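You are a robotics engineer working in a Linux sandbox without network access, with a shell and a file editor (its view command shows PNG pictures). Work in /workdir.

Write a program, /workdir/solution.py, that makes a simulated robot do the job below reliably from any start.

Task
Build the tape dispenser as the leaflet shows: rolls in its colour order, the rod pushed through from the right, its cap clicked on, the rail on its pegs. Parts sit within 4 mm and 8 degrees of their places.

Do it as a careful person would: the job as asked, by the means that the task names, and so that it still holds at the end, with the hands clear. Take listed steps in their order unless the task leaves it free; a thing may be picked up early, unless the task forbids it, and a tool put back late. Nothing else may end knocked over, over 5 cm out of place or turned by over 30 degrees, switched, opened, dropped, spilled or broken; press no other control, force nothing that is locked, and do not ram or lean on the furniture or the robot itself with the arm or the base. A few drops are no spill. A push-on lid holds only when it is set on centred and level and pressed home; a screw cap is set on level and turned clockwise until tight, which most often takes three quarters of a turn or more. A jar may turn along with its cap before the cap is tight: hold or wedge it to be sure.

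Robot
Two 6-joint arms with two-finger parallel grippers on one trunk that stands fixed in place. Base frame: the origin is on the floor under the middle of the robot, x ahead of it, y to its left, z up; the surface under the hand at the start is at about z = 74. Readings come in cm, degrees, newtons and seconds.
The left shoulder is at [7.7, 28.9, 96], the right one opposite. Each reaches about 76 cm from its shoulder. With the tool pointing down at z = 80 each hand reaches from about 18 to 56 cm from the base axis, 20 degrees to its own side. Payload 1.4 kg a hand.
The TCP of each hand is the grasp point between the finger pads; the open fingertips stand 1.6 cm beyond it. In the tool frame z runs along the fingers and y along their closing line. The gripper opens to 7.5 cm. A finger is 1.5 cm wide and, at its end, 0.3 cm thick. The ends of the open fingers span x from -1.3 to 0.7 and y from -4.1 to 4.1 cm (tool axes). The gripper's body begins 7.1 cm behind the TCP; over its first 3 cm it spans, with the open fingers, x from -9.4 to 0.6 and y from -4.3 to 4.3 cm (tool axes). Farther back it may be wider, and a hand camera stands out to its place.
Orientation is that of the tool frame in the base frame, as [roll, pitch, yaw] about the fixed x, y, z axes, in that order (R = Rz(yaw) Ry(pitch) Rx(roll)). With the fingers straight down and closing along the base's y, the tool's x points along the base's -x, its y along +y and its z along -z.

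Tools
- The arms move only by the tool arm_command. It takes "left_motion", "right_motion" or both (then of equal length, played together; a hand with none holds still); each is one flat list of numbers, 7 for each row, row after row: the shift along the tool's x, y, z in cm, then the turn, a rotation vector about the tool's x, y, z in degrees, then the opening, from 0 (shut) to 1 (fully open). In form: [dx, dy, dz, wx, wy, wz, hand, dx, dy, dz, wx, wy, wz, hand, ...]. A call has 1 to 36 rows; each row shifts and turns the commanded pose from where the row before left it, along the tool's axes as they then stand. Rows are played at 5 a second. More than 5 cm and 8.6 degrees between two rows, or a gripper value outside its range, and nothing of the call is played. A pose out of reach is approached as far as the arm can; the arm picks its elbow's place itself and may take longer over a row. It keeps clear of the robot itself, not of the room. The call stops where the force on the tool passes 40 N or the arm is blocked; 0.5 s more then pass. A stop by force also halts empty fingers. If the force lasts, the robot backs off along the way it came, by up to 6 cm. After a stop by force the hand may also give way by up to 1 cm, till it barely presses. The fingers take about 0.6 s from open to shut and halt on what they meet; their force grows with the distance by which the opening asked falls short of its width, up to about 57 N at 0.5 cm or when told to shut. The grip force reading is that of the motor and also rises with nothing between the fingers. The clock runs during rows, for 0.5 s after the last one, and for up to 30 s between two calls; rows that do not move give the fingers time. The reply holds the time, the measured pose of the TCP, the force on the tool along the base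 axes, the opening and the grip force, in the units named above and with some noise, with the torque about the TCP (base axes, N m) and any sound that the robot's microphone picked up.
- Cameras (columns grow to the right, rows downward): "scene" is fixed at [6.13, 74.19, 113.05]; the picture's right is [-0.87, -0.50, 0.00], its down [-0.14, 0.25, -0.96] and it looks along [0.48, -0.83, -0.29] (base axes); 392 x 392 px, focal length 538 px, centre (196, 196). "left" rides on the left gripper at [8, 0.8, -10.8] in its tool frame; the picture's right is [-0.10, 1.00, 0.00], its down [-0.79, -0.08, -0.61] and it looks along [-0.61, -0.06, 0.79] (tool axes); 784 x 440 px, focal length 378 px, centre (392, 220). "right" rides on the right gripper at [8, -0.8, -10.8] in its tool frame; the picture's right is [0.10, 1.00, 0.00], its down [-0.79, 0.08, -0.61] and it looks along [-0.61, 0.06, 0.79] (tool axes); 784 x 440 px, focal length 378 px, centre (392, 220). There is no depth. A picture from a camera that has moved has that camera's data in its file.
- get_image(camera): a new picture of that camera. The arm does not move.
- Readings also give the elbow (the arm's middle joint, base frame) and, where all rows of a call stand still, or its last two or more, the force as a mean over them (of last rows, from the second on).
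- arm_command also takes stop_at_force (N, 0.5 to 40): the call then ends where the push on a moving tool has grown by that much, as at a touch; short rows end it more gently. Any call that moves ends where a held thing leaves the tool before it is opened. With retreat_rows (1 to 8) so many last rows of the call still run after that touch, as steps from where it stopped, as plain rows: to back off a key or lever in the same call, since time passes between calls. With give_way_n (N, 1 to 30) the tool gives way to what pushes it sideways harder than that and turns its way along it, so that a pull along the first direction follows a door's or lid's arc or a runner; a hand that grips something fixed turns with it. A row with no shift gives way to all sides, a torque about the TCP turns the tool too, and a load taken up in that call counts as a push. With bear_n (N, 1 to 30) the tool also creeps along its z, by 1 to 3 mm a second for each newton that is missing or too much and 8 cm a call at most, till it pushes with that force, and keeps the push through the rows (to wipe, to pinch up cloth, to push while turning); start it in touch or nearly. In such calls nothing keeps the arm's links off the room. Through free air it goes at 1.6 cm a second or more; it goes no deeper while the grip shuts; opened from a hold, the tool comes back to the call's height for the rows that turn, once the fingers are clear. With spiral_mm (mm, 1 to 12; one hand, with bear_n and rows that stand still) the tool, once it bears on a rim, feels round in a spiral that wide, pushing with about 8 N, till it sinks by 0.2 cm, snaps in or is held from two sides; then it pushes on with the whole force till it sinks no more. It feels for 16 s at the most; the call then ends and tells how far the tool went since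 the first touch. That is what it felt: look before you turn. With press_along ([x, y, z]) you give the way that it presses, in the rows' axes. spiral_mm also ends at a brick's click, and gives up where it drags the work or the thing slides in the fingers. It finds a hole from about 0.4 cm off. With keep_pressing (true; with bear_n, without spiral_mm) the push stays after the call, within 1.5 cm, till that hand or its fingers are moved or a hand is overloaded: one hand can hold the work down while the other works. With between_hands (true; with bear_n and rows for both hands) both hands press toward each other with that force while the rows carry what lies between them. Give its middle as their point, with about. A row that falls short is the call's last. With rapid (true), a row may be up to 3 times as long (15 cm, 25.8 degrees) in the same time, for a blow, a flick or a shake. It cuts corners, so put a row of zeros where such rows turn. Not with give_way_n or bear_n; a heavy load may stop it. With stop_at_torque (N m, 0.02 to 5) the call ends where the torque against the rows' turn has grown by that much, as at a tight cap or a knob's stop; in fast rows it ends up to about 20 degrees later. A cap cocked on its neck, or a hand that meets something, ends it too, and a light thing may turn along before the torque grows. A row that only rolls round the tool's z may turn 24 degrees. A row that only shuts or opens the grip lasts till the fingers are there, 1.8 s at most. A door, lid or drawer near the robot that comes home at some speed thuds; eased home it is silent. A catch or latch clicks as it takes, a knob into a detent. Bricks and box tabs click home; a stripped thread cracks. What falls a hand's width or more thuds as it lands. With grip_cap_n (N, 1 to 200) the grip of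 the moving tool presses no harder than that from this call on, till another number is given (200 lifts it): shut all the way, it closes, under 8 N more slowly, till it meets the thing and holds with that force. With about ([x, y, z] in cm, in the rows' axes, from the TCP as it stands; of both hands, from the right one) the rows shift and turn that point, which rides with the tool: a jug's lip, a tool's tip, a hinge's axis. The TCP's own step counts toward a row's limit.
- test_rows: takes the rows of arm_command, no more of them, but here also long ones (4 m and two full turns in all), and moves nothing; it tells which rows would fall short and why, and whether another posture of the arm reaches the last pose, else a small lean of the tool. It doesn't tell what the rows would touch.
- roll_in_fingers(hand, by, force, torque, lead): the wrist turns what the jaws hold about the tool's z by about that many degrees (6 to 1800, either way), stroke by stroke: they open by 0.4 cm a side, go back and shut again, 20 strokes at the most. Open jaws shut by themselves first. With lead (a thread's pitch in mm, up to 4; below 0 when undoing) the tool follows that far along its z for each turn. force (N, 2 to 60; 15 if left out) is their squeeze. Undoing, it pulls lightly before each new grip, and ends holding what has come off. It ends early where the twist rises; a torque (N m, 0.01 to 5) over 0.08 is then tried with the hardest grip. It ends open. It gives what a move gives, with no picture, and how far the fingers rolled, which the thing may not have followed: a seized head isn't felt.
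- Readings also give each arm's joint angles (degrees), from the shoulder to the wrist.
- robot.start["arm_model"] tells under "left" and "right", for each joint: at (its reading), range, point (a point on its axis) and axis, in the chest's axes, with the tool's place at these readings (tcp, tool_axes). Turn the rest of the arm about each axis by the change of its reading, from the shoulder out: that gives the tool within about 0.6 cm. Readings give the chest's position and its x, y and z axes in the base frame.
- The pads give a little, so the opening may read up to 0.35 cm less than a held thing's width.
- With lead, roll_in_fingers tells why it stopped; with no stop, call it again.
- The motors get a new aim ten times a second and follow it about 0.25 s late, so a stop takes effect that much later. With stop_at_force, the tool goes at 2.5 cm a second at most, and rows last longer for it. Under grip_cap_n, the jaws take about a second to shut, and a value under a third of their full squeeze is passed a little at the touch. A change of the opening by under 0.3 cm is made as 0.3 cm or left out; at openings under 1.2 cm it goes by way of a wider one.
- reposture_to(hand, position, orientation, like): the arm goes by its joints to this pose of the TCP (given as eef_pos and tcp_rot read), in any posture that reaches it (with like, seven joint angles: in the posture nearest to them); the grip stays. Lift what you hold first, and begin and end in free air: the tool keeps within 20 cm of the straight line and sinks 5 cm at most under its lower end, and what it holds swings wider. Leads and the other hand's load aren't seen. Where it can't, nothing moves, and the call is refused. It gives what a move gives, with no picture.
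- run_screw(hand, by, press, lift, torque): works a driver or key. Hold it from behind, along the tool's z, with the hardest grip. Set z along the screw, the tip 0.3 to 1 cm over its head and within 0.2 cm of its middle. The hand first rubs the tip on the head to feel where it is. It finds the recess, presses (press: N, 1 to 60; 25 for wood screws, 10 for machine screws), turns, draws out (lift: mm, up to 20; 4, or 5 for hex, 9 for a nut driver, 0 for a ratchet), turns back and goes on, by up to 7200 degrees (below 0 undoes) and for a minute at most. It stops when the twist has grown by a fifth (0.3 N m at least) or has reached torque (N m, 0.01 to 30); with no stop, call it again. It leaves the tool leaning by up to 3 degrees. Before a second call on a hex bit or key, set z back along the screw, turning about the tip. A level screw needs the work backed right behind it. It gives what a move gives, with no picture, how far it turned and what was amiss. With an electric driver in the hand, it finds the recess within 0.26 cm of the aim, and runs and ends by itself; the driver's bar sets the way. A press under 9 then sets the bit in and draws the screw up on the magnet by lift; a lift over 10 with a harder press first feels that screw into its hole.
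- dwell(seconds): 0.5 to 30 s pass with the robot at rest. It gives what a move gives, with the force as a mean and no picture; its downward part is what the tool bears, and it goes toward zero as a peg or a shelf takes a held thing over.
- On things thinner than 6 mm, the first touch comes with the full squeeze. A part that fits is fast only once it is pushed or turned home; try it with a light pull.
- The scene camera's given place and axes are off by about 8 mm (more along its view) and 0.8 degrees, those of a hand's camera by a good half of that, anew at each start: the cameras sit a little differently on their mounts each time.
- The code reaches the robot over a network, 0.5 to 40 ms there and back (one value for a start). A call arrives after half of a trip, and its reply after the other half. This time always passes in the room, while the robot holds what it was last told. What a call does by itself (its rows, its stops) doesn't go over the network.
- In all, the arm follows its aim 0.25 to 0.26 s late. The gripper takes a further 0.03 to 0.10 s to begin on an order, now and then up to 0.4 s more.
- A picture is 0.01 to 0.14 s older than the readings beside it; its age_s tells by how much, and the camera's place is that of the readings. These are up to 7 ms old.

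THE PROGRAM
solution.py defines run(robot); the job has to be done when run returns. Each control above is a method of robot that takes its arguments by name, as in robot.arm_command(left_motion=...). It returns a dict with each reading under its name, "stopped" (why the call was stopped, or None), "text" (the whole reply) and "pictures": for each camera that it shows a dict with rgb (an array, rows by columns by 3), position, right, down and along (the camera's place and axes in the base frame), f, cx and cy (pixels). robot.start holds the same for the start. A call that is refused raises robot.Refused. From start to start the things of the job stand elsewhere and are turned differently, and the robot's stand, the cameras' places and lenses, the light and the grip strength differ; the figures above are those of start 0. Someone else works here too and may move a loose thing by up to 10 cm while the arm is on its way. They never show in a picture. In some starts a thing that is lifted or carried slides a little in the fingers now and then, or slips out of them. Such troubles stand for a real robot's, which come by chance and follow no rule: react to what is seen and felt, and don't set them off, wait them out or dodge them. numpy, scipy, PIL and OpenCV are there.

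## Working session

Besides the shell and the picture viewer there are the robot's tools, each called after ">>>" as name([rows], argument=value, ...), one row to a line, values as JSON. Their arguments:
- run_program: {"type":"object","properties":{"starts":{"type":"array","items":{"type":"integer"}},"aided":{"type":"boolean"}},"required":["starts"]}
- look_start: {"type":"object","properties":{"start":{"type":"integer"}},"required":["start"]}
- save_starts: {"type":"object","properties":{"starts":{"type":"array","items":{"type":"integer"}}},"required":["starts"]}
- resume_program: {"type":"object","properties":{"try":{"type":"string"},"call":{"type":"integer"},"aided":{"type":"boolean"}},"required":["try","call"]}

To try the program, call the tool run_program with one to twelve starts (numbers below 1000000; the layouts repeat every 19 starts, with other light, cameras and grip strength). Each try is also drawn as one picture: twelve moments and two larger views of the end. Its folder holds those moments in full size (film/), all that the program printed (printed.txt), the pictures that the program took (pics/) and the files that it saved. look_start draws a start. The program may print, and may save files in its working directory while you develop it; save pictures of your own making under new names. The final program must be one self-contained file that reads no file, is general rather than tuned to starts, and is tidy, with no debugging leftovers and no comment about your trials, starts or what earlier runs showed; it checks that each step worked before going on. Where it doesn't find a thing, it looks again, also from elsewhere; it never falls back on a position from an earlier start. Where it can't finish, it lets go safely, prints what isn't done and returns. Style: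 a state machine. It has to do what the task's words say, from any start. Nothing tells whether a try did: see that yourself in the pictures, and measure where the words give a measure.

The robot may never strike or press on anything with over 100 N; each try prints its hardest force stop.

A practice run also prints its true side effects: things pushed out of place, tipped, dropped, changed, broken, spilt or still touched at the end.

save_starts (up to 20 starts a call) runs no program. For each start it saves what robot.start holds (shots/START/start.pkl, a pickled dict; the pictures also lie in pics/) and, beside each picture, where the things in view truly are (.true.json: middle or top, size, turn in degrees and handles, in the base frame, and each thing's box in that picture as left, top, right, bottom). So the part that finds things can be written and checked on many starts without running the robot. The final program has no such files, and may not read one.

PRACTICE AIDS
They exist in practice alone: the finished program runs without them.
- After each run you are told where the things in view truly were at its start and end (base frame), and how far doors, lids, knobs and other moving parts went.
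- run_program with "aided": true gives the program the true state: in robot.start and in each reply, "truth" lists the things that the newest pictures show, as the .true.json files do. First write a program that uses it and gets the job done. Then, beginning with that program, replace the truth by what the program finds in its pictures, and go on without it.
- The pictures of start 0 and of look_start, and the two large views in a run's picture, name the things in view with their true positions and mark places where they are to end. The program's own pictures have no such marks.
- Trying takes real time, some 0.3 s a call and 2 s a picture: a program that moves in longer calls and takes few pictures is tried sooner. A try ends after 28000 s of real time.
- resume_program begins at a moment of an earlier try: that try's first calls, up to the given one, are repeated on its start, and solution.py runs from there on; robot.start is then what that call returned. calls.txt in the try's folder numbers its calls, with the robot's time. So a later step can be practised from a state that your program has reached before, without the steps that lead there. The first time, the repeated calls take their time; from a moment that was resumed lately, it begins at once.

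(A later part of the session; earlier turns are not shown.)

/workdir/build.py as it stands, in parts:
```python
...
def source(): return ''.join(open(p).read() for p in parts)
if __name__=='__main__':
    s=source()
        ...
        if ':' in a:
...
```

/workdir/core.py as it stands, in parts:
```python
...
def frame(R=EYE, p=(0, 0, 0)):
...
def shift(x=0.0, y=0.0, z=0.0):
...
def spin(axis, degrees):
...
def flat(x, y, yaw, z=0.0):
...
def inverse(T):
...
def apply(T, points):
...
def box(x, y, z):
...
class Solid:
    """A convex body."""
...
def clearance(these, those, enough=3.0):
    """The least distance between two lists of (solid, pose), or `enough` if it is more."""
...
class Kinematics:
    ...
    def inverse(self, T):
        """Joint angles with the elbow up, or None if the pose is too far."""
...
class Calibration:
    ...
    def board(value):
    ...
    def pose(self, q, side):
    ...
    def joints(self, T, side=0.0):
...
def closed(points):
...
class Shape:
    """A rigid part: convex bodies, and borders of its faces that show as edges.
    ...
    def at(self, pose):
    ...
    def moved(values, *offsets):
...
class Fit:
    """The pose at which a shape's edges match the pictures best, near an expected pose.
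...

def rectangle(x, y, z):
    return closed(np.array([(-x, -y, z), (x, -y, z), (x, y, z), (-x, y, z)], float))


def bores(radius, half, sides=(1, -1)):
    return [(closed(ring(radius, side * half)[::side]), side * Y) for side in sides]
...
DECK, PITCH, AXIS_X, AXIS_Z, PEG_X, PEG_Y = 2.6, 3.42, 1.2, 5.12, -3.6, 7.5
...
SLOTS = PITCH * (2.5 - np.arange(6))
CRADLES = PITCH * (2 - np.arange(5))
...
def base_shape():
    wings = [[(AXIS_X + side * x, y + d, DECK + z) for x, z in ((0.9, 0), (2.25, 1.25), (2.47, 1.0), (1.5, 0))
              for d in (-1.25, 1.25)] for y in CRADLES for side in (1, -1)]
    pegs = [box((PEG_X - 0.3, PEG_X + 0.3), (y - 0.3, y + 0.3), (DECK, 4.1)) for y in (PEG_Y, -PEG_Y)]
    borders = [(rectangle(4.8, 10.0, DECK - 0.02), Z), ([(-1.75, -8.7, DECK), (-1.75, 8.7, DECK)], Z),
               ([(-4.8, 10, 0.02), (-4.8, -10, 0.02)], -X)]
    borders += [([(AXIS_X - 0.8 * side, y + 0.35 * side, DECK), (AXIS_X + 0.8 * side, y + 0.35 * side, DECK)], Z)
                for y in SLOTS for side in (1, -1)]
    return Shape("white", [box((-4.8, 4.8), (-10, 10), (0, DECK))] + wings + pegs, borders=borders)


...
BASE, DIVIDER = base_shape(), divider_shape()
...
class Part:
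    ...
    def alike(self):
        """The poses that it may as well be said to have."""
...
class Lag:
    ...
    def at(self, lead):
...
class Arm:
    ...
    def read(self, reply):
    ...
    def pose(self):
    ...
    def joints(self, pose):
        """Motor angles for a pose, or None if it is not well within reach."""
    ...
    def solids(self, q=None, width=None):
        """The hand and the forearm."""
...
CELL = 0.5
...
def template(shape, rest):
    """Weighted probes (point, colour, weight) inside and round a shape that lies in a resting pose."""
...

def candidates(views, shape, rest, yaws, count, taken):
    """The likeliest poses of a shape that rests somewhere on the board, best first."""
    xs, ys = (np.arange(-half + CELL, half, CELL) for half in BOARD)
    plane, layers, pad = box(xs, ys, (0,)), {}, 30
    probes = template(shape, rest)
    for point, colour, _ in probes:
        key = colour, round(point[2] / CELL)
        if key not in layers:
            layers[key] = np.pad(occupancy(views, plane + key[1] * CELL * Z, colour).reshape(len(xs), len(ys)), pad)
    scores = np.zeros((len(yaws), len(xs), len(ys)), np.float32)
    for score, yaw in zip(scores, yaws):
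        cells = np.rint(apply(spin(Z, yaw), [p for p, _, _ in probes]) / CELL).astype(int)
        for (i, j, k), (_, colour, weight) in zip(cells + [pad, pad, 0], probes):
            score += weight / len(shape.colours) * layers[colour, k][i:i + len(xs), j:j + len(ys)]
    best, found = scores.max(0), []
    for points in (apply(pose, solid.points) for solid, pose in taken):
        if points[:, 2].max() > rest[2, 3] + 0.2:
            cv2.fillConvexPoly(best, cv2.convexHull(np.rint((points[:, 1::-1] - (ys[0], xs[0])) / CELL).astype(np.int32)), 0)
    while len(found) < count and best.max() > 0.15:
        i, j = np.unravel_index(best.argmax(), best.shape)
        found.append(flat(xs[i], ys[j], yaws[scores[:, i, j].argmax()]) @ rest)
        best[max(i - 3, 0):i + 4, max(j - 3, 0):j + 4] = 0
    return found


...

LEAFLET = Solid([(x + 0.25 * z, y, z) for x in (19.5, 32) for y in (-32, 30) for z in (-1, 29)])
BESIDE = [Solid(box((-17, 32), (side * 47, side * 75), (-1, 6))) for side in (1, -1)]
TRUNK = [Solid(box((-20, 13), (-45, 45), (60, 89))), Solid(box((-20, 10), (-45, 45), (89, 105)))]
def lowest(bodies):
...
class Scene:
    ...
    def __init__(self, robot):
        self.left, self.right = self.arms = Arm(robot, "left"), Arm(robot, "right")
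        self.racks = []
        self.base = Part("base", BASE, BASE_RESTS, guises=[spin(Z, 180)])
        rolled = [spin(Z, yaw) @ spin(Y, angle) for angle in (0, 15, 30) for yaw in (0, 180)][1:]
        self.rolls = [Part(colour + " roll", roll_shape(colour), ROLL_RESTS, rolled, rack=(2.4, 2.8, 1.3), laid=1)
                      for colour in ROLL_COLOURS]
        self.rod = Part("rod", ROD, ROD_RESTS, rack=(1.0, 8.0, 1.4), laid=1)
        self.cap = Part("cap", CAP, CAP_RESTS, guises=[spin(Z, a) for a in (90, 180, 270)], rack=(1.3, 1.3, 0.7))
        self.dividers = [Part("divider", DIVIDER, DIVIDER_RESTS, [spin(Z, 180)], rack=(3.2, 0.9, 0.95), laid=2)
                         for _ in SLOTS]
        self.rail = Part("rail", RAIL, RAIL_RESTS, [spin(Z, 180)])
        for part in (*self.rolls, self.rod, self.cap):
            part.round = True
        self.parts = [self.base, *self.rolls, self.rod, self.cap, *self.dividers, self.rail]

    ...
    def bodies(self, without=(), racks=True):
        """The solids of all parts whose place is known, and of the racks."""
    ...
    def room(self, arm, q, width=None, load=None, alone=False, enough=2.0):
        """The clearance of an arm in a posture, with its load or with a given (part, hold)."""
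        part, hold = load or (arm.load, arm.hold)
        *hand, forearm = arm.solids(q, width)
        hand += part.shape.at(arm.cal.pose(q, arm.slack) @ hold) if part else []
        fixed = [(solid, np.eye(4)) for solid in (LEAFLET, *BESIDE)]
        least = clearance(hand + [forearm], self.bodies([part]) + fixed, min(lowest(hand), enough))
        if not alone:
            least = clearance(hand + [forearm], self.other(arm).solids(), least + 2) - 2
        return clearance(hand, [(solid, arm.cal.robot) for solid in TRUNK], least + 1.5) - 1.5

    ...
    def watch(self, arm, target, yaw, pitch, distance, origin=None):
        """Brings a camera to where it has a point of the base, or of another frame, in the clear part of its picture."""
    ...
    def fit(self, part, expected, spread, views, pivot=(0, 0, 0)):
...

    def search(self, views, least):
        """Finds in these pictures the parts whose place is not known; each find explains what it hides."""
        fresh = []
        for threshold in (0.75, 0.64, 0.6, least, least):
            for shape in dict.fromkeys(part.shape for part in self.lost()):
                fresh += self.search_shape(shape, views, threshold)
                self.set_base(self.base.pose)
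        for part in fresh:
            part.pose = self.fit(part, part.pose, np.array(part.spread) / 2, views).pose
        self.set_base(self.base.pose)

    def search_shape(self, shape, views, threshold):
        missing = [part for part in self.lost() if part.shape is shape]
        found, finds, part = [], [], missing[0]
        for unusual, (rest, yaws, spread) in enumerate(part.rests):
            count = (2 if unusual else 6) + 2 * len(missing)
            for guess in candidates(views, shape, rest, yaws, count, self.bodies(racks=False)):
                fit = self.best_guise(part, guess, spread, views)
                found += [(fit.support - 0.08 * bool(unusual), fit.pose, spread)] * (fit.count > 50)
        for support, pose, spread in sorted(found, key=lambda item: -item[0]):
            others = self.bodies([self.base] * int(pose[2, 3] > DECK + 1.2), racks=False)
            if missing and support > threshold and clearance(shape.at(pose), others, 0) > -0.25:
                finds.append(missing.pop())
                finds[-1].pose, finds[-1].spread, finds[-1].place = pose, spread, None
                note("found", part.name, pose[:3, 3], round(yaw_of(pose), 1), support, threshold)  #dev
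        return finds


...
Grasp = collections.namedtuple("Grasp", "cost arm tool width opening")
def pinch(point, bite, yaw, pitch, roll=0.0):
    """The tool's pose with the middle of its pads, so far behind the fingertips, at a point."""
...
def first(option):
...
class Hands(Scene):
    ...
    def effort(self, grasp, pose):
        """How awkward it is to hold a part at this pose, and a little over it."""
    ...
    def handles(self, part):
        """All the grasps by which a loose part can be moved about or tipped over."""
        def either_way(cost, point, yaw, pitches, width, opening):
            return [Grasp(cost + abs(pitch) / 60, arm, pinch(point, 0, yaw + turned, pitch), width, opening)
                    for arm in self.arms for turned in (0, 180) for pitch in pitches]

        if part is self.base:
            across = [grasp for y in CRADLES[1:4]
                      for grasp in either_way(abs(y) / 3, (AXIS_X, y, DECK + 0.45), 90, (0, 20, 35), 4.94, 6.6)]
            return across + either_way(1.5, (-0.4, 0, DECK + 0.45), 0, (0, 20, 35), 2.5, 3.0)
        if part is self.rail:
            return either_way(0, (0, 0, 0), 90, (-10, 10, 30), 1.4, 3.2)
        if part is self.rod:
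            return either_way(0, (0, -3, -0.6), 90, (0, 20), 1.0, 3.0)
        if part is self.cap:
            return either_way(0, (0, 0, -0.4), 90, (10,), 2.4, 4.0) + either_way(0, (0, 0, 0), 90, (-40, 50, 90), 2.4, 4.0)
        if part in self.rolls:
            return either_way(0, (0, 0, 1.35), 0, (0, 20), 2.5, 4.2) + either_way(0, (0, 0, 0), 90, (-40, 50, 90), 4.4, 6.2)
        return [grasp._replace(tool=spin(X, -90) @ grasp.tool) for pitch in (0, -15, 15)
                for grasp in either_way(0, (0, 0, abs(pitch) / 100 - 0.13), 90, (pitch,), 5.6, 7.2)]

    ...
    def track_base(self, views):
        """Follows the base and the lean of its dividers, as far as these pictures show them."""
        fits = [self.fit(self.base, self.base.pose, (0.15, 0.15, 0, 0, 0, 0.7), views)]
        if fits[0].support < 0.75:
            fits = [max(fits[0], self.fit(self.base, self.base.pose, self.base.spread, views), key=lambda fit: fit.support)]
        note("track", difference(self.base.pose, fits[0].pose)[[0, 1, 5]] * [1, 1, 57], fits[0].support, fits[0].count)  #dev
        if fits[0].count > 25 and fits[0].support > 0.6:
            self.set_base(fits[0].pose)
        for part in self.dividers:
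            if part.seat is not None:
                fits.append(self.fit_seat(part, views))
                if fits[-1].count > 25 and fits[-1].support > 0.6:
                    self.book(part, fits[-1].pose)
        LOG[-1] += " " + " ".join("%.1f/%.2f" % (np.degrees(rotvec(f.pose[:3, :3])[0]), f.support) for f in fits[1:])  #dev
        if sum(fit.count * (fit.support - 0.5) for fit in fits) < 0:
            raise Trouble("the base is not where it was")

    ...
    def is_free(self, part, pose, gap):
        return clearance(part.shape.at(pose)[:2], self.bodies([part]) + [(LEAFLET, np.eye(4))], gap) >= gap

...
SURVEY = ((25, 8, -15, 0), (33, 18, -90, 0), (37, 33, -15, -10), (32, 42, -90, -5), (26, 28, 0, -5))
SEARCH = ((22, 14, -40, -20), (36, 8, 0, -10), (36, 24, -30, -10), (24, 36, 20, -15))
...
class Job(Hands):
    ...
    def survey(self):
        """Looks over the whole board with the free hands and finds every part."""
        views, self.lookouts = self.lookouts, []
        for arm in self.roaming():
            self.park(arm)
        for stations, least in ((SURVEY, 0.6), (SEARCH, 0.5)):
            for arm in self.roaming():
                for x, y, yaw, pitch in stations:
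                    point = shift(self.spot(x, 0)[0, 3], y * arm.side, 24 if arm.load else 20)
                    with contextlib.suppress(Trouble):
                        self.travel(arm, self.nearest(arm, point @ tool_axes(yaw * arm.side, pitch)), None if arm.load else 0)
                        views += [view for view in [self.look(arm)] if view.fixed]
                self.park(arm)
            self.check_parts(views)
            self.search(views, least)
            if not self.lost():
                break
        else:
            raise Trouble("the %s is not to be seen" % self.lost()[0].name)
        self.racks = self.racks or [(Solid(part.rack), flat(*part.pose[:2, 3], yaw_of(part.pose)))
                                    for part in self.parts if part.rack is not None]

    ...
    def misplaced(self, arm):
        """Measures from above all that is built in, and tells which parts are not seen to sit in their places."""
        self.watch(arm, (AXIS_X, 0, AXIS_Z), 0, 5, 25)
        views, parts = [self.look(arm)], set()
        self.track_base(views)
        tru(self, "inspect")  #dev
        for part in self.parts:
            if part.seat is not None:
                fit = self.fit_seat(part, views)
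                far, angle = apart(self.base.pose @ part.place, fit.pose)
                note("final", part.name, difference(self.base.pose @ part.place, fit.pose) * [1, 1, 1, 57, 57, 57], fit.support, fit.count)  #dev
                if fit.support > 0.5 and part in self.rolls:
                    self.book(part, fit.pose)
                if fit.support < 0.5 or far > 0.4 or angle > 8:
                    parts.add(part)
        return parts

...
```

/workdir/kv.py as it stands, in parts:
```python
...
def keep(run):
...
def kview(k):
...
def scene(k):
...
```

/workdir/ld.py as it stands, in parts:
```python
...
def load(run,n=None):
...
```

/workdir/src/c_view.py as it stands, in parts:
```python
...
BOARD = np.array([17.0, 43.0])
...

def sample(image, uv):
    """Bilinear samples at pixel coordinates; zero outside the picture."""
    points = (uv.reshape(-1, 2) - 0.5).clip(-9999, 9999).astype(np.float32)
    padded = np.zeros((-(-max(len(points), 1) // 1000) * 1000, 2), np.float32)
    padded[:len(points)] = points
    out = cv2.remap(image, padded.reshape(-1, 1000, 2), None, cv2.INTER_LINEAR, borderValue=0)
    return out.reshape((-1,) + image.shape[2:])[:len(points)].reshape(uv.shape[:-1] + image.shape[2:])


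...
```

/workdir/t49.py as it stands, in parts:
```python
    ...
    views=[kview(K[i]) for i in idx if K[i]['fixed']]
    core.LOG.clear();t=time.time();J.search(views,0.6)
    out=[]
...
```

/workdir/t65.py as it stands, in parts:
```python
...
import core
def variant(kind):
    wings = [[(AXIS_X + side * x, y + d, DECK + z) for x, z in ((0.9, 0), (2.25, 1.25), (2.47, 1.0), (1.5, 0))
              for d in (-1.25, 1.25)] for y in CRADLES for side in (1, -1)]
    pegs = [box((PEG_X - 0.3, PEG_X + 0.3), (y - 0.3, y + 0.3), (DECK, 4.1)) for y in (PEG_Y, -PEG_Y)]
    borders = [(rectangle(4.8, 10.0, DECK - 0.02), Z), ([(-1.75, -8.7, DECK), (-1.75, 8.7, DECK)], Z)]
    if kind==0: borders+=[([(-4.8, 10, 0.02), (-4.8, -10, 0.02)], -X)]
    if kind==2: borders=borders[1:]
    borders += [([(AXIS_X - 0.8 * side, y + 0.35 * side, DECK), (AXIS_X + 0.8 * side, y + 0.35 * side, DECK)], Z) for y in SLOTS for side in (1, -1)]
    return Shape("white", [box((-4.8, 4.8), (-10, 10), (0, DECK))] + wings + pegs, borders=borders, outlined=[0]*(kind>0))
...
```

View /workdir/v/a.png

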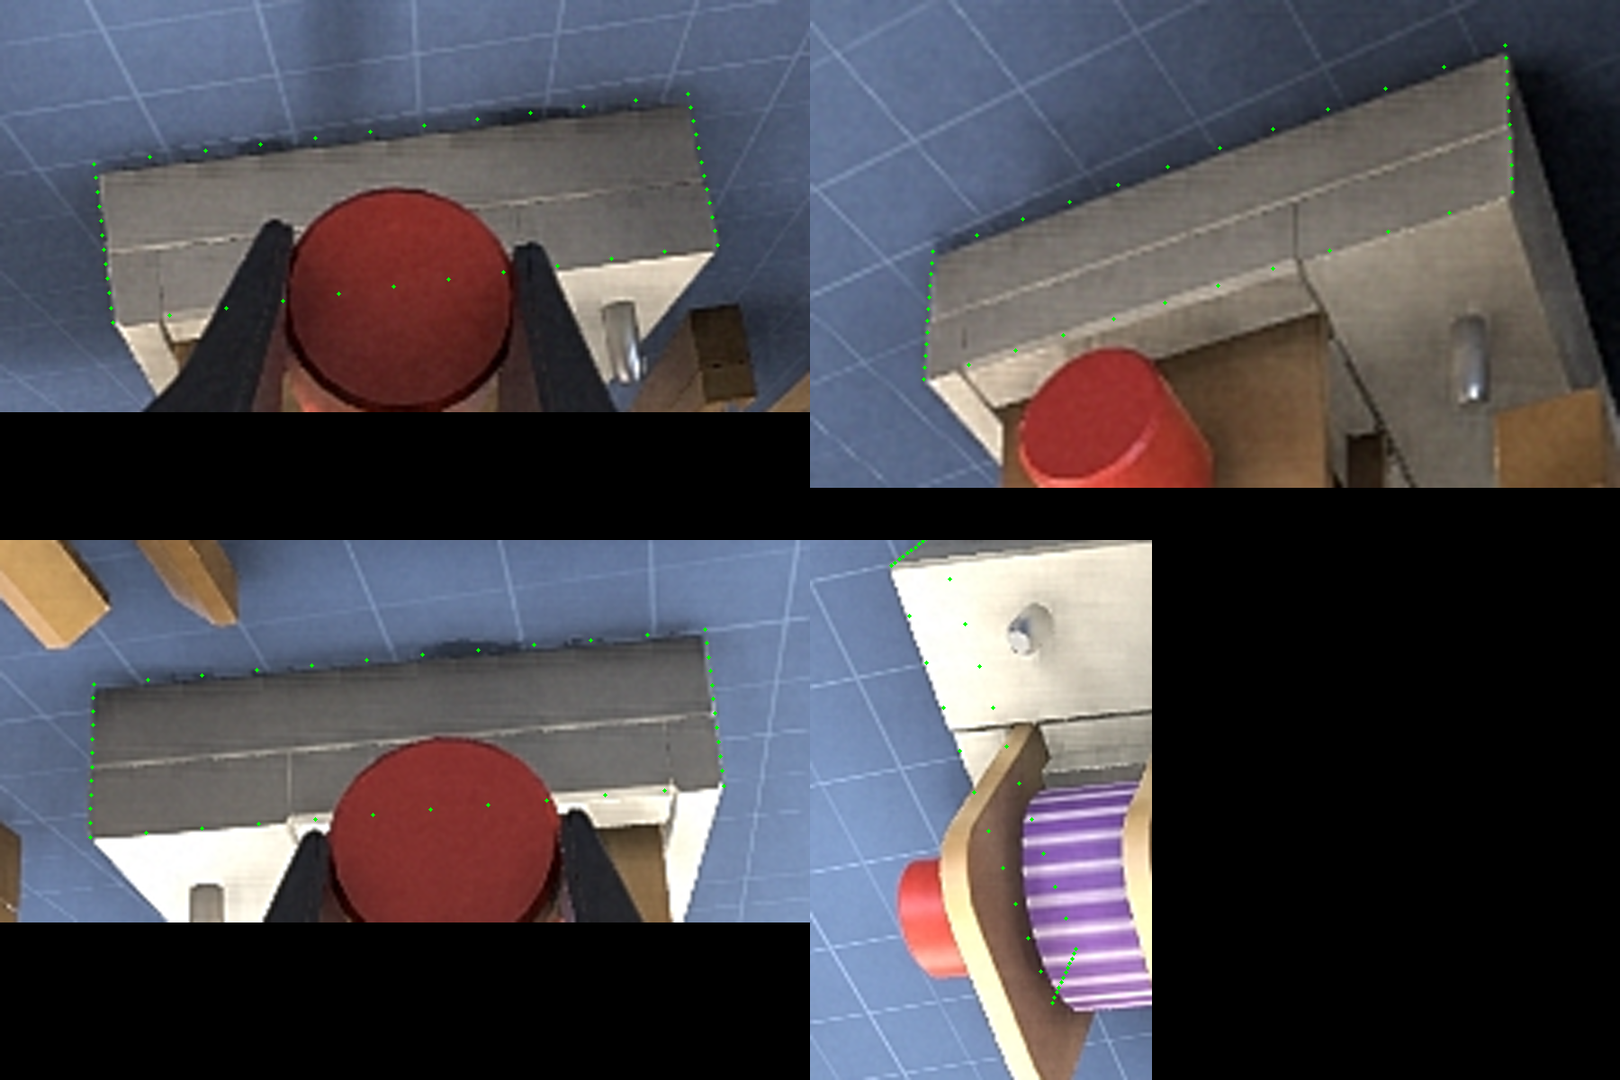

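```bash
cd /workdir && python3 - <<'EOF'
s=open('t65.py').read()
a=s.index('def variant');b=s.index('out={}')
s=s[:a]+'''def variant(notch,foot,outl):
    wings = [[(AXIS_X + side * x, y + d, DECK + z) for x, z in ((0.9, 0), (2.25, 1.25), (2.47, 1.0), (1.5, 0))
              for d in (-1.25, 1.25)] for y in CRADLES for side in (1, -1)]
    pegs = [box((PEG_X - 0.3, PEG_X + 0.3), (y - 0.3, y + 0.3), (DECK, 4.1)) for y in (PEG_Y, -PEG_Y)]
    top=DECK-0.02
    borders = [([(x,y,top) for x,y in ((-1.75,-8.7),(-1.75,8.7))],Z),([(x,y,top) for x,y in ((-1.75,10),(-4.8,10),(-4.8,-10),(-1.75,-10))],Z),
       ([(x,y,top) for x,y in ((4.15,-10),(4.8,-10),(4.8,10),(4.15,10))],Z)]
    if notch is not None: borders+=[([(AXIS_X+2.9*s,10*s,DECK-notch),(AXIS_X-2.9*s,10*s,DECK-notch)],Z) for s in(1,-1)]
    if not outl: borders+=[([(-4.8, 10, foot), (-4.8, -10, foot)], -X)]
    borders += [([(AXIS_X - 0.8 * side, y + 0.35 * side, DECK), (AXIS_X + 0.8 * side, y + 0.35 * side, DECK)], Z) for y in SLOTS for side in (1, -1)]
    sh=Shape("white", [box((-4.8, 4.8), (-10, 10), (foot, DECK-(notch or 0)))] + wings + pegs, borders=borders, outlined=[0]*(outl==1))
    if outl==2:
        borders+=[([(-4.8, 10, foot), (-4.8, -10, foot)], -X)]+[([(4.8*s,10*s,foot),(-4.8*s,10*s,foot)],s*Y) for s in(1,-1)]
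        borders+=[([(-4.8*s,10*s,foot),(-4.8*s,10*s,top)],s*Y) for s in(1,-1)]+[([(4.8*s,10*s,top),(4.8*s,10*s,foot)],s*Y) for s in(1,-1)]
        sh=Shape("white", [box((-4.8, 4.8), (-10, 10), (foot, DECK-(notch or 0)))] + wings + pegs, borders=borders)
    return sh
V=[BASE,variant(None,0.02,0),variant(0.2,0.02,0),variant(0.35,0.02,0),variant(0.2,0.15,2),variant(0.3,0.25,2)]
'''+s[b:]
open('t65.py','w').write(s)
EOF
(python3 t65.py t65a.pkl 061_start58 061_start60 061_start61 061_start63 060_start38 060_start46 &  python3 t65.py t65b.pkl 061_start64 061_start70 061_start71 060_start47 060_start48 060_start50; wait); python3 t66.py
cat > t69.py <<'EOF'
import pickle,numpy as np
np.set_printoptions(precision=2,suppress=True,linewidth=200)
D={**pickle.load(open('t65a.pkl','rb')),**pickle.load(open('t65b.pkl','rb'))}
G={'push':[],'cap':[],'rail':[]}
for run,r in D.items():
    st={};s=''
    for l in open('runs/%s/log.txt'%run):
        if l.startswith('=='): s=l.split()[1]
        if l.startswith('look'): st[int(l.split()[1])]=(s,l.split()[2][0])
    v=dict(zip(r[:,0].astype(int),r[:,1:].reshape(len(r),-1,5)))
    def d(a,b): return np.c_[np.where((a[:,4]>20)&(b[:,4]>20),a[:,1]-b[:,1],np.nan),a[:,3],a[:,4]]
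    for i in v:
        if st[i] in(('push_rod','r'),('home_rod','r')) and i-1 in v: G['push'].append(d(v[i],v[i-1]))
        if st[i]==('click_cap','l') and i+2 in v and st[i+2][0]=='inspect': G['cap'].append(d(v[i],v[i+2]))
        if st[i]==('set_rail','r'): G['rail'].append(d(v[i],v[max(j for j in v if j<i and st[j][0]=='inspect')]))
for k,g in G.items():
    g=np.array(g);print(k,len(g))
    for j in range(g.shape[1]): print('  ',j,np.isfinite(g[:,j,0]).sum(),np.nanpercentile(g[:,j,0],[10,50,90]),'supp',np.percentile(g[np.isfinite(g[:,j,0]),j,1],[10,50]),np.median(g[:,j,2]))
EOF
python3 t69.py
```

```text
0 1314 1016 count 74.0 supp [0.59 0.92 0.97] med [-0.  0. -0.] p68 [0.02 0.04 0.07] p95 [0.07 0.26 0.36] out [13 76  7]
1 1314 960 count 65.0 supp [0.61 0.94 0.99] med [0. 0. 0.] p68 [0.01 0.05 0.07] p95 [0.06 0.23 0.25] out [ 8 64  3]
2 1314 1007 count 73.0 supp [0.59 0.93 0.98] med [0. 0. 0.] p68 [0.02 0.05 0.07] p95 [0.06 0.29 0.29] out [  8 105   4]
3 1314 1007 count 73.0 supp [0.57 0.86 0.94] med [ 0. -0.  0.] p68 [0.02 0.07 0.08] p95 [0.07 0.35 0.36] out [  8 144  12]
4 1314 1032 count 77.0 supp [0.6  0.86 0.95] med [0. 0. 0.] p68 [0.02 0.04 0.07] p95 [0.06 0.15 0.25] out [ 7 16  3]
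5 1314 1023 count 77.0 supp [0.55 0.8  0.92] med [-0.   -0.01  0.  ] p68 [0.02 0.06 0.07] p95 [0.07 0.19 0.31] out [ 7 44  5]
push 88
   0 59 [0.16 0.3  0.37] supp [0.87 0.93] 51.5
   1 58 [0.16 0.32 0.36] supp [0.91 1.  ] 48.0
   2 59 [0.2  0.28 0.4 ] supp [0.92 1.  ] 51.0
   3 59 [0.16 0.24 0.38] supp [0.79 0.89] 51.5
   4 73 [-0.03  0.08  0.17] supp [0.78 0.92] 82.5
   5 73 [-0.21 -0.09 -0.03] supp [0.72 0.83] 82.0
cap 11
   0 11 [-0.2  -0.17 -0.16] supp [0.86 0.9 ] 86.0
   1 11 [-0.17 -0.13 -0.11] supp [0.99 1.  ] 67.0
   2 11 [-0.22 -0.17 -0.16] supp [0.93 0.96] 86.0
   3 11 [-0.19 -0.17 -0.11] supp [0.77 0.78] 86.0
   4 11 [-0.22 -0.18 -0.12] supp [0.66 0.76] 136.0
   5 11 [-0.2  -0.18 -0.12] supp [0.65 0.76] 131.0
rail 53
   0 53 [-0.01  0.13  0.25] supp [0.59 0.88] 172.0
   1 53 [-0.03  0.14  0.18] supp [0.61 0.88] 153.0
   2 53 [-0.    0.17  0.2 ] supp [0.6  0.89] 172.0
   3 53 [-0.    0.31  0.39] supp [0.59 0.82] 172.0
   4 53 [-0.    0.08  0.11] supp [0.6  0.85] 225.0
   5 53 [-0.06 -0.03  0.02] supp [0.58 0.78] 226.0
```

```bash
cd /workdir && python3 - <<'EOF'
import json,glob
t=json.load(open(glob.glob('shots/0/pics/*scene.true.json')[0]))
for x in (t if isinstance(t,list) else t.get('things',t)):
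    if any(k in x['name'] for k in('base','board','mat','rail','divider')): print({k:v for k,v in x.items() if k!='box'})
EOF
cat > t70.py <<'EOF'
from kv import *
import core
# per-edge offsets of the base in a view, with a base pose from the nearest view from above
E={'deckR':([(-4.6,-10,DECK),(-2,-10,DECK)],Z),'notchR':([(-1.5,-10,DECK),(4,-10,DECK)],Z),'footR':([(-4.6,-10,0),(4.6,-10,0)],-Y),
   'deckL':([(-2,10,DECK),(-4.6,10,DECK)],Z),'notchL':([(4,10,DECK),(-1.5,10,DECK)],Z),'footL':([(4.6,10,0),(-4.6,10,0)],Y),
   'front':([(-4.8,9.5,DECK),(-4.8,-9.5,DECK)],Z),'footF':([(-4.8,9.5,0),(-4.8,-9.5,0)],-X),'back':([(4.8,-9.5,DECK),(4.8,9.5,DECK)],Z)}
E={k:Shape('white',[s.points for s in BASE.solids],borders=[b]) for k,b in E.items()}
rows={k:[] for k in E}
for run in ['061_start58','061_start60','061_start63','061_start64','061_start70','061_start71','060_start47','060_start48']:
    K=keep(run);st={};s=''
    for l in open('runs/%s/log.txt'%run):
        if l.startswith('=='): s=l.split()[1]
        if l.startswith('look'): st[int(l.split()[1])]=(s,l.split()[2][0])
    pairs=[(i,i-1) for i in st if st[i] in(('push_rod','r'),('home_rod','r'))]+[(i,i) for i in st if st[i] in(('inspect','l'),('push_rod','l'))]
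    pairs+=[(i,max(j for j in st if j<i and st[j][0]=='inspect')) for i in st if st[i][0]=='set_rail']
    for i,j in pairs:
        if not(K[i]['fixed'] and K[j]['fixed']): continue
        S=scene(K[j]);B=Fit(BASE,S.base.pose,(0.25,0.25,0,0,0,1.2),[kview(K[j])],S.bodies([S.base])).pose
        v=kview(K[i]);S=scene(K[i]);eye=apply(inverse(B),v.pose[:3,3])
        for k,sh in E.items():
            n=Y if k[-1] in 'RL' else X
            f=Fit(sh,B,np.r_[0.3*n,0,0,0],[v],S.bodies([S.base]))
            if f.count>7 and f.support>0.8:
                p=sh.borders[:,0].mean(0);d=eye-p
                rows[k].append(((d@n)/d[2],apply(inverse(B),f.pose[:3,3])@n))
for k,r in rows.items():
    r=np.array(r)
    if len(r)<5: continue
    o=np.argsort(r[:,0]);print(k,len(r),' '.join('%.2f:%.2f(%.2f)'%(np.median(r[c,0]),np.median(r[c,1]),np.subtract(*np.percentile(r[c,1],[75,25]))) for c in np.array_split(o,6) if len(c)))
EOF
python3 t70.py
```

```text
{'name': 'dispenser base', 'centre': [50.5, 1.6, 76.8], 'size': [20.0, 9.6, 4.1], 'yaw': -95.0, 'tilt': 0, 'foot_top_z': [74.8, 78.9]}
{'name': 'divider', 'centre': [48.8, 33.8, 78.5], 'size': [0.5, 5.6, 7.4], 'yaw': -89.0, 'tilt': 0, 'foot_top_z': [74.8, 82.2]}
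{'name': 'divider', 'centre': [48.9, 29.8, 78.5], 'size': [0.5, 5.6, 7.4], 'yaw': -89.0, 'tilt': 0, 'foot_top_z': [74.8, 82.2]}
{'name': 'divider', 'centre': [48.9, 25.8, 78.5], 'size': [0.5, 5.6, 7.4], 'yaw': -89.0, 'tilt': 0, 'foot_top_z': [74.8, 82.2]}
{'name': 'divider', 'centre': [49.0, 21.8, 78.5], 'size': [0.5, 5.6, 7.4], 'yaw': -89.0, 'tilt': 0, 'foot_top_z': [74.8, 82.2]}
{'name': 'divider', 'centre': [49.0, 17.8, 78.5], 'size': [0.5, 5.6, 7.4], 'yaw': -89.0, 'tilt': 0, 'foot_top_z': [74.8, 82.2]}
{'name': 'divider', 'centre': [49.0, 13.8, 78.5], 'size': [0.5, 5.6, 7.4], 'yaw': -89.0, 'tilt': 0, 'foot_top_z': [74.8, 82.2]}
{'name': 'front rail', 'centre': [37.8, 2.1, 76.3], 'size': [18.0, 1.4, 3.0], 'yaw': 106.0, 'tilt': 0, 'foot_top_z': [74.8, 77.8]}
{'name': 'blue project board', 'centre': [41.2, -4.8, 75.1], 'size': [86.0, 34.0, 2.2], 'yaw': -89.0, 'tilt': 0, 'foot_top_z': [74.0, 76.2]}
deckR 100 -2.41:0.18(0.03) -1.15:0.10(0.03) -1.11:0.10(0.01) 0.43:-0.02(0.00) 0.43:-0.01(0.01) 0.70:-0.00(0.01)
notchR 41 -2.45:-0.12(0.03) -2.16:-0.10(0.05) -1.11:-0.01(0.27) 0.12:0.01(0.01) 0.14:0.01(0.00) 0.15:0.01(0.00)
footR 74 -2.65:0.47(0.06) -2.05:0.41(0.08) -1.65:0.27(0.05) -1.05:0.20(0.02) -1.00:0.19(0.01) -0.96:0.18(0.01)
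deckL 5 -0.15:0.03(0.00) 0.48:0.01(0.00) 0.89:-0.05(0.00) 1.03:-0.06(0.00) 1.27:-0.07(0.00)
notchL 15 -0.23:0.00(0.01) -0.20:-0.01(0.01) -0.06:0.00(0.00) -0.05:0.00(0.00) -0.04:-0.00(0.00) 0.50:0.04(0.05)
front 96 -0.55:-0.02(0.12) -0.41:-0.01(0.09) -0.21:0.01(0.06) 0.12:-0.04(0.03) 1.17:-0.06(0.05) 1.27:-0.06(0.05)
footF 27 -0.61:0.10(0.03) -0.48:0.04(0.01) -0.46:0.00(0.00) -0.40:0.04(0.00) -0.37:0.04(0.13) -0.29:-0.00(0.11)
back 39 -0.39:-0.03(0.03) -0.37:-0.03(0.01) -0.34:-0.01(0.05) -0.33:-0.02(0.02) -0.32:-0.03(0.03) -0.28:0.00(0.03)
```

```bash
cd /workdir && python3 - <<'EOF'
s=open('t65.py').read()
a=s.index('def variant');b=s.index('out={}')
s=s[:a]+'''def variant(top,notch,foot,ends,vert):
    wings = [[(AXIS_X + side * x, y + d, DECK + z) for x, z in ((0.9, 0), (2.25, 1.25), (2.47, 1.0), (1.5, 0))
              for d in (-1.25, 1.25)] for y in CRADLES for side in (1, -1)]
    pegs = [box((PEG_X - 0.3, PEG_X + 0.3), (y - 0.3, y + 0.3), (DECK, 4.1)) for y in (PEG_Y, -PEG_Y)]
    borders = [([(x,y,top) for x,y in ((-1.75,-8.7),(-1.75,8.7))],Z),([(x,y,top) for x,y in ((-1.75,10),(-4.8,10),(-4.8,-10),(-1.75,-10))],Z),
       ([(x,y,top) for x,y in ((4.15,-10),(4.8,-10),(4.8,10),(4.15,10))],Z)]
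    if notch is not None: borders+=[([(AXIS_X+2.9*s,10*s,notch),(AXIS_X-2.9*s,10*s,notch)],Z) for s in(1,-1)]
    borders+=[([(-4.8, 10, foot), (-4.8, -10, foot)], -X)]
    borders += [([(AXIS_X - 0.8 * side, y + 0.35 * side, DECK), (AXIS_X + 0.8 * side, y + 0.35 * side, DECK)], Z) for y in SLOTS for side in (1, -1)]
    if ends: borders+=[([(4.8*s,10*s,foot),(-4.8*s,10*s,foot)],s*Y) for s in(1,-1)]
    if vert: borders+=[([(-4.8*s,10*s,foot),(-4.8*s,10*s,top)],s*Y) for s in(1,-1)]+[([(4.8*s,10*s,top),(4.8*s,10*s,foot)],s*Y) for s in(1,-1)]
    return Shape("white", [box((-4.8, 4.8), (-10, 10), (0, DECK))] + wings + pegs, borders=borders)
V=[BASE,variant(2.67,2.58,0.1,0,0),variant(2.67,2.67,0.18,1,1),variant(2.67,2.58,0.18,1,1),variant(2.67,None,0.18,1,1),variant(2.67,2.58,0.18,1,0)]
'''+s[b:]
open('t65.py','w').write(s)
EOF
(python3 t65.py t65a.pkl 061_start58 061_start60 061_start61 061_start63 060_start38 060_start46 &  python3 t65.py t65b.pkl 061_start64 061_start70 061_start71 060_start47 060_start48 060_start50; wait); python3 t66.py; python3 t69.py
```

```text
0 1314 1016 count 74.0 supp [0.59 0.92 0.97] med [ 0.01 -0.01 -0.01] p68 [0.03 0.05 0.13] p95 [0.09 0.27 0.42] out [ 13 129   7]
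1 1314 1016 count 75.0 supp [0.58 0.93 0.98] med [0. 0. 0.] p68 [0.02 0.02 0.12] p95 [0.06 0.08 0.39] out [8 8 4]
2 1314 1040 count 80.0 supp [0.58 0.89 0.96] med [-0.  0.  0.] p68 [0.02 0.03 0.1 ] p95 [0.06 0.08 0.35] out [7 6 5]
3 1314 1043 count 79.0 supp [0.61 0.91 0.97] med [-0.  0.  0.] p68 [0.02 0.02 0.09] p95 [0.05 0.07 0.3 ] out [8 4 4]
4 1314 991 count 72.0 supp [0.62 0.92 0.98] med [-0.  0.  0.] p68 [0.01 0.02 0.09] p95 [0.05 0.07 0.29] out [7 5 3]
5 1314 1034 count 78.0 supp [0.6  0.91 0.97] med [0. 0. 0.] p68 [0.02 0.02 0.1 ] p95 [0.05 0.08 0.35] out [9 5 4]
push 88
   0 59 [0.16 0.3  0.37] supp [0.87 0.93] 51.5
   1 59 [-0.06 -0.01  0.03] supp [0.92 0.97] 51.5
   2 74 [-0.04 -0.    0.03] supp [0.84 0.95] 81.5
   3 74 [-0.05 -0.01  0.02] supp [0.91 0.98] 81.5
   4 72 [-0.04 -0.01  0.03] supp [0.93 0.98] 78.5
   5 64 [-0.05 -0.02  0.03] supp [0.92 0.98] 66.0
cap 11
   0 11 [-0.2  -0.17 -0.16] supp [0.86 0.9 ] 86.0
   1 11 [0.01 0.02 0.05] supp [0.85 0.91] 93.0
   2 11 [-0.07 -0.    0.03] supp [0.68 0.73] 141.0
   3 11 [0.01 0.02 0.04] supp [0.67 0.77] 141.0
   4 11 [-0.02  0.    0.03] supp [0.69 0.78] 122.0
   5 11 [0.01 0.03 0.05] supp [0.66 0.76] 125.0
rail 53
   0 53 [-0.01  0.13  0.25] supp [0.59 0.88] 172.0
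   1 53 [-0.02  0.01  0.18] supp [0.59 0.89] 172.0
   2 53 [-0.02  0.01  0.03] supp [0.62 0.87] 225.0
   3 53 [-0.02  0.01  0.04] supp [0.62 0.86] 224.0
   4 53 [-0.02  0.    0.04] supp [0.62 0.87] 205.0
   5 53 [-0.02  0.    0.04] supp [0.62 0.86] 208.0
```

```bash
cd /workdir && cp -r src src_bak4 && cat > ed6.py <<'EOF'
import glob
def sub(f,old,new):
    p=glob.glob('/workdir/src/%s_*.py'%f)[0];s=open(p).read()
    assert s.count(old)==1,(f,old,s.count(old))
    open(p,'w').write(s.replace(old,new))
if __name__=='__main__':
    sub('e','''    borders = [(rectangle(4.8, 10.0, DECK - 0.02), Z), ([(-1.75, -8.7, DECK), (-1.75, 8.7, DECK)], Z),
               ([(-4.8, 10, 0.02), (-4.8, -10, 0.02)], -X)]
    borders += [([(AXIS_X - 0.8 * side, y + 0.35 * side, DECK), (AXIS_X + 0.8 * side, y + 0.35 * side, DECK)], Z)
                for y in SLOTS for side in (1, -1)]
''','''    rim, foot = DECK + 0.07, 0.18
    tops = ([(-1.75, -8.7), (-1.75, 8.7)], [(-1.75, 10), (-4.8, 10), (-4.8, -10), (-1.75, -10)],
            [(4.15, -10), (4.8, -10), (4.8, 10), (4.15, 10)])
    borders = [([(x, y, rim) for x, y in path], Z) for path in tops] + [([(-4.8, 10, foot), (-4.8, -10, foot)], -X)]
    for side in (1, -1):
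        end = [(4.8, 10, rim), (4.8, 10, foot), (-4.8, 10, foot), (-4.8, 10, rim)]
        borders += [(np.array(end) * [side, side, 1], side * Y),
                    ([(AXIS_X + x * side, 10 * side, DECK - 0.02) for x in (2.9, -2.9)], Z)]
        borders += [([(AXIS_X + x * side, y + 0.35 * side, DECK) for x in (-0.8, 0.8)], Z) for y in SLOTS]
''')
    sub('e','''def rectangle(x, y, z):
    return closed(np.array([(-x, -y, z), (x, -y, z), (x, y, z), (-x, y, z)], float))


''','')
    sub('i','''            fits = [max(fits[0], self.fit(self.base, self.base.pose, self.base.spread, views), key=lambda fit: fit.support)]
''','''            moved = self.fit(self.base, self.base.pose, self.base.spread, views)
            if (moved.support - max(fits[0].support, 0.6)) * moved.count > 8:
                fits = [moved]
''')
    sub('j','self.watch(arm, (AXIS_X, 0, AXIS_Z), 0, 5, 25)','self.watch(arm, (-0.3, 0, AXIS_Z), 0, 5, 25)')
    # the table round the board
    sub('c','''def sample(image, uv):''','''def ground(points):
    """The level of the board, or of the table round it, under these points."""
    return -0.8 * (np.abs(points[..., :2]) > BOARD + 0.5).any(-1)


def sample(image, uv):''')
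    sub('g','''def candidates(views, shape, rest, yaws, count, taken):
    """The likeliest poses of a shape that rests somewhere on the board, best first."""
    xs, ys = (np.arange(-half + CELL, half, CELL) for half in BOARD)
    plane, layers, pad = box(xs, ys, (0,)), {}, 30
    probes = template(shape, rest)
''','''def candidates(views, shape, rest, yaws, count, taken, margin):
    """The likeliest poses of a shape that rests on the board or within a margin round it, best first."""
    xs, ys = (np.arange(-half + CELL, half, CELL) for half in BOARD + margin)
    plane, layers, pad = box(xs, ys, (0,)), {}, 30
    plane[:, 2] = ground(plane)
    probes = template(shape, rest)
''')
    sub('g','''        found.append(flat(xs[i], ys[j], yaws[scores[:, i, j].argmax()]) @ rest)''','''        found.append(frame(p=plane[i * len(ys) + j]) @ spin(Z, yaws[scores[:, i, j].argmax()]) @ rest)''')
    sub('h','''    def search(self, views, least):
        """Finds in these pictures the parts whose place is not known; each find explains what it hides."""''','''    def search(self, views, least, margin):
        """Finds in these pictures the parts whose place is not known; each find explains what it hides.

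        What can roll is also looked for within the margin round the board.
        """''')
    sub('h','self.search_shape(shape, views, threshold)','self.search_shape(shape, views, threshold, margin)')
    sub('h','def search_shape(self, shape, views, threshold):','def search_shape(self, shape, views, threshold, margin):')
    sub('h','candidates(views, shape, rest, yaws, count, self.bodies(racks=False)):','candidates(views, shape, rest, yaws, count, self.bodies(racks=False), margin * part.round):')
    sub('h','''            part.pose = self.fit(part, part.pose, np.array(part.spread) / 2, views).pose
''','''            part.pose = self.fit(part, part.pose, np.array(part.spread) / 2, views).pose
            behind = (apply(part.pose, part.shape.points) @ (1, 0, -LEAFLET_LEAN)).max() - LEAFLET_FOOT
            self.leaflet = shift(x=np.clip(behind, self.leaflet[0, 3], 5))   # it stands behind what lies before it
''')
    sub('h','''LEAFLET = Solid([(x + 0.25 * z, y, z) for x in (19.5, 32) for y in (-32, 30) for z in (-1, 29)])
BESIDE = [Solid(box((-17, 32), (side * 47, side * 75), (-1, 6))) for side in (1, -1)]''','''LEAFLET_FOOT, LEAFLET_LEAN = 19.5, 0.25
LEAFLET = Solid([(x + LEAFLET_LEAN * z, y, z) for x in (LEAFLET_FOOT, 32) for y in (-32, 30) for z in (-1, 29)])
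BESIDE = [Solid(box((-17, 32), (side * 47, side * 75), (-1, 6))) for side in (1, -1)]''')
    sub('h','''        self.racks = []
''','''        self.racks, self.leaflet = [], shift()
''')
    sub('h','''        fixed = [(solid, np.eye(4)) for solid in (LEAFLET, *BESIDE)]
        least = clearance(hand + [forearm], self.bodies([part]) + fixed, min(lowest(hand), enough))''','''        fixed = [(LEAFLET, self.leaflet)] + [(solid, shift()) for solid in BESIDE]
        points = np.vstack([apply(T, solid.points) for solid, T in hand])
        least = clearance(hand + [forearm], self.bodies([part]) + fixed, min(enough, (points[:, 2] - ground(points)).min()))''')
    sub('i','[(LEAFLET, np.eye(4))]','[(LEAFLET, self.leaflet)]')
    sub('i','either_way(0, (0, 0, 1.35), 0, (0, 20), 2.5, 4.2) + either_way(0, (0, 0, 0), 90, (-40, 50, 90), 4.4, 6.2)','''(either_way(0, (0, 0, 1.35), 0, (0, 20, 40), 2.5, 4.2)
                    + either_way(0, (0, 0, 0), 90, (-40, 50, 90), 4.4, 6.2))''')
    sub('j','for stations, least in ((SURVEY, 0.6), (SEARCH, 0.5)):','for stations, least, margin in ((SURVEY, 0.6, 0), (SEARCH, 0.5, 10)):')
    sub('j','self.search(views, least)','self.search(views, least, margin)')
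EOF
python3 ed6.py && python3 build.py xdev.py && sed -i 's/J.search(views,0.6)/J.search(views,0.6,0)/' t49.py && cat > t71.py <<'EOF'
import time
from ld import *
from kv import kview,keep
K=keep('061_start59');J=load('061_start59',297)
views=[kview(K[i]) for i in range(66,84) if K[i]['fixed']]
t=time.time();J.search(views,0.5,10);print(time.time()-t,core.LOG,J.leaflet[0,3])
p=J.rolls[1];print(p.pose,apply(inverse(J.left.cal.robot),p.pose[:3,3]))
grasps = [Grasp(abs(pitch - 8) / 30, J.right, pinch((0, 0, 1.35), 0, 0, pitch), 2.5, 4.2) for pitch in (-5, 8, 20, 35)]
for g in grasps+J.handles(p):
    o=[(round(J.effort(g,T),2),round(J.room(g.arm,g.arm.joints(T@g.tool),g.opening,alone=True),2) if J.effort(g,T)<np.inf else None) for T in p.alike()]
    if any(a<np.inf for a,b in o): print(g.arm.hand,round(g.cost,2),g.width,o)
EOF
python3 t71.py
```

```text
2.2489306926727295 ['found yellow roll [20.09 -8.43  1.43] -5.10 0.85 0.75'] 2.6152356153814047
[[ 1.    0.09  0.   20.1 ]
 [-0.09  1.    0.   -8.43]
 [ 0.    0.    1.    1.41]
 [ 0.    0.    0.    1.  ]] [50.09  4.22 76.33]
right 0.9 2.5 [(np.float64(0.03), np.float64(-1.06)), (inf, None), (inf, None), (inf, None), (inf, None), (inf, None)]
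left 0.33 2.5 [(np.float64(0.0), np.float64(-1.12)), (inf, None), (inf, None), (inf, None), (inf, None), (inf, None)]
left 0.67 2.5 [(np.float64(0.0), np.float64(-1.08)), (inf, None), (np.float64(0.0), np.float64(-0.42)), (inf, None), (np.float64(0.57), np.float64(-3.84)), (inf, None)]
left 0.0 2.5 [(inf, None), (inf, None), (inf, None), (np.float64(0.0), np.float64(-1.82)), (inf, None), (np.float64(0.0), np.float64(-1.07))]
left 0.33 2.5 [(inf, None), (np.float64(0.0), np.float64(-1.12)), (inf, None), (np.float64(0.0), np.float64(-1.08)), (inf, None), (np.float64(0.0), np.float64(-1.12))]
left 0.67 2.5 [(inf, None), (np.float64(0.0), np.float64(-1.08)), (inf, None), (np.float64(0.0), np.float64(-2.07)), (inf, None), (inf, None)]
right 0.67 2.5 [(np.float64(0.0), np.float64(-1.06)), (inf, None), (inf, None), (inf, None), (inf, None), (inf, None)]
right 0.0 2.5 [(inf, None), (inf, None), (inf, None), (inf, None), (inf, None), (np.float64(0.26), np.float64(-1.05))]
right 0.33 2.5 [(inf, None), (inf, None), (inf, None), (np.float64(0.02), np.float64(-1.06)), (inf, None), (np.float64(0.0), np.float64(-1.05))]
right 0.67 2.5 [(inf, None), (np.float64(0.0), np.float64(-1.06)), (inf, None), (np.float64(0.0), np.float64(-1.97)), (inf, None), (inf, None)]
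left 0.67 4.4 [(np.float64(0.0), np.float64(-4.17)), (inf, None), (np.float64(0.06), np.float64(-4.66)), (inf, None), (inf, None), (inf, None)]
left 0.83 4.4 [(inf, None), (np.float64(0.0), np.float64(-2.67)), (inf, None), (np.float64(0.0), np.float64(-1.19)), (inf, None), (np.float64(0.0), np.float64(-0.75))]
left 0.67 4.4 [(inf, None), (np.float64(0.0), np.float64(-4.17)), (inf, None), (np.float64(0.0), np.float64(-3.6)), (inf, None), (np.float64(0.0), np.float64(-2.71))]
left 0.83 4.4 [(np.float64(0.0), np.float64(-2.67)), (inf, None), (np.float64(0.25), np.float64(-4.27)), (inf, None), (inf, None), (inf, None)]
right 0.83 4.4 [(np.float64(0.0), np.float64(-1.59)), (inf, None), (np.float64(0.27), np.float64(-3.38)), (inf, None), (inf, None), (inf, None)]
right 0.83 4.4 [(inf, None), (np.float64(0.0), np.float64(-1.59)), (inf, None), (np.float64(0.0), np.float64(-0.76)), (inf, None), (np.float64(0.0), np.float64(-0.69))]
```

```bash
cd /workdir && cat >> t71.py <<'EOF'
g=grasps[-1];q=g.arm.joints(p.pose@g.tool);H=g.arm.solids(q,g.opening)
print([(x.name,round(clearance(H,x.shape.at(x.pose)),2)) for x in J.parts if x.pose is not None],clearance(H,J.racks),[round(clearance([h],[(LEAFLET,J.leaflet)]),2) for h in H])
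print([(s.points.min(0),s.points.max(0),T[:3,3]) for s,T in J.racks if clearance(H,[(s,T)])<1])
print(g.arm.cal.pose(q,g.arm.slack)[:3,3],(p.pose@g.tool)[:3,3])
EOF
python3 t71.py | tail -3
```

```text
[('base', np.float64(2.62)), ('pink roll', 3.0), ('yellow roll', np.float64(0.75)), ('green roll', np.float64(0.61)), ('blue roll', 3.0), ('purple roll', 3.0), ('rod', 3.0), ('cap', 3.0), ('divider', np.float64(2.38)), ('divider', 3.0), ('divider', np.float64(-1.06)), ('divider', 3.0), ('divider', 3.0), ('divider', np.float64(-0.09)), ('rail', 3.0)] 3.0 [np.float64(2.14), np.float64(2.46), np.float64(2.54), np.float64(2.85), np.float64(2.18), 3.0, 3.0, 3.0]
[]
[19.1  -8.24  4.07] [19.18 -8.35  4.07]
```

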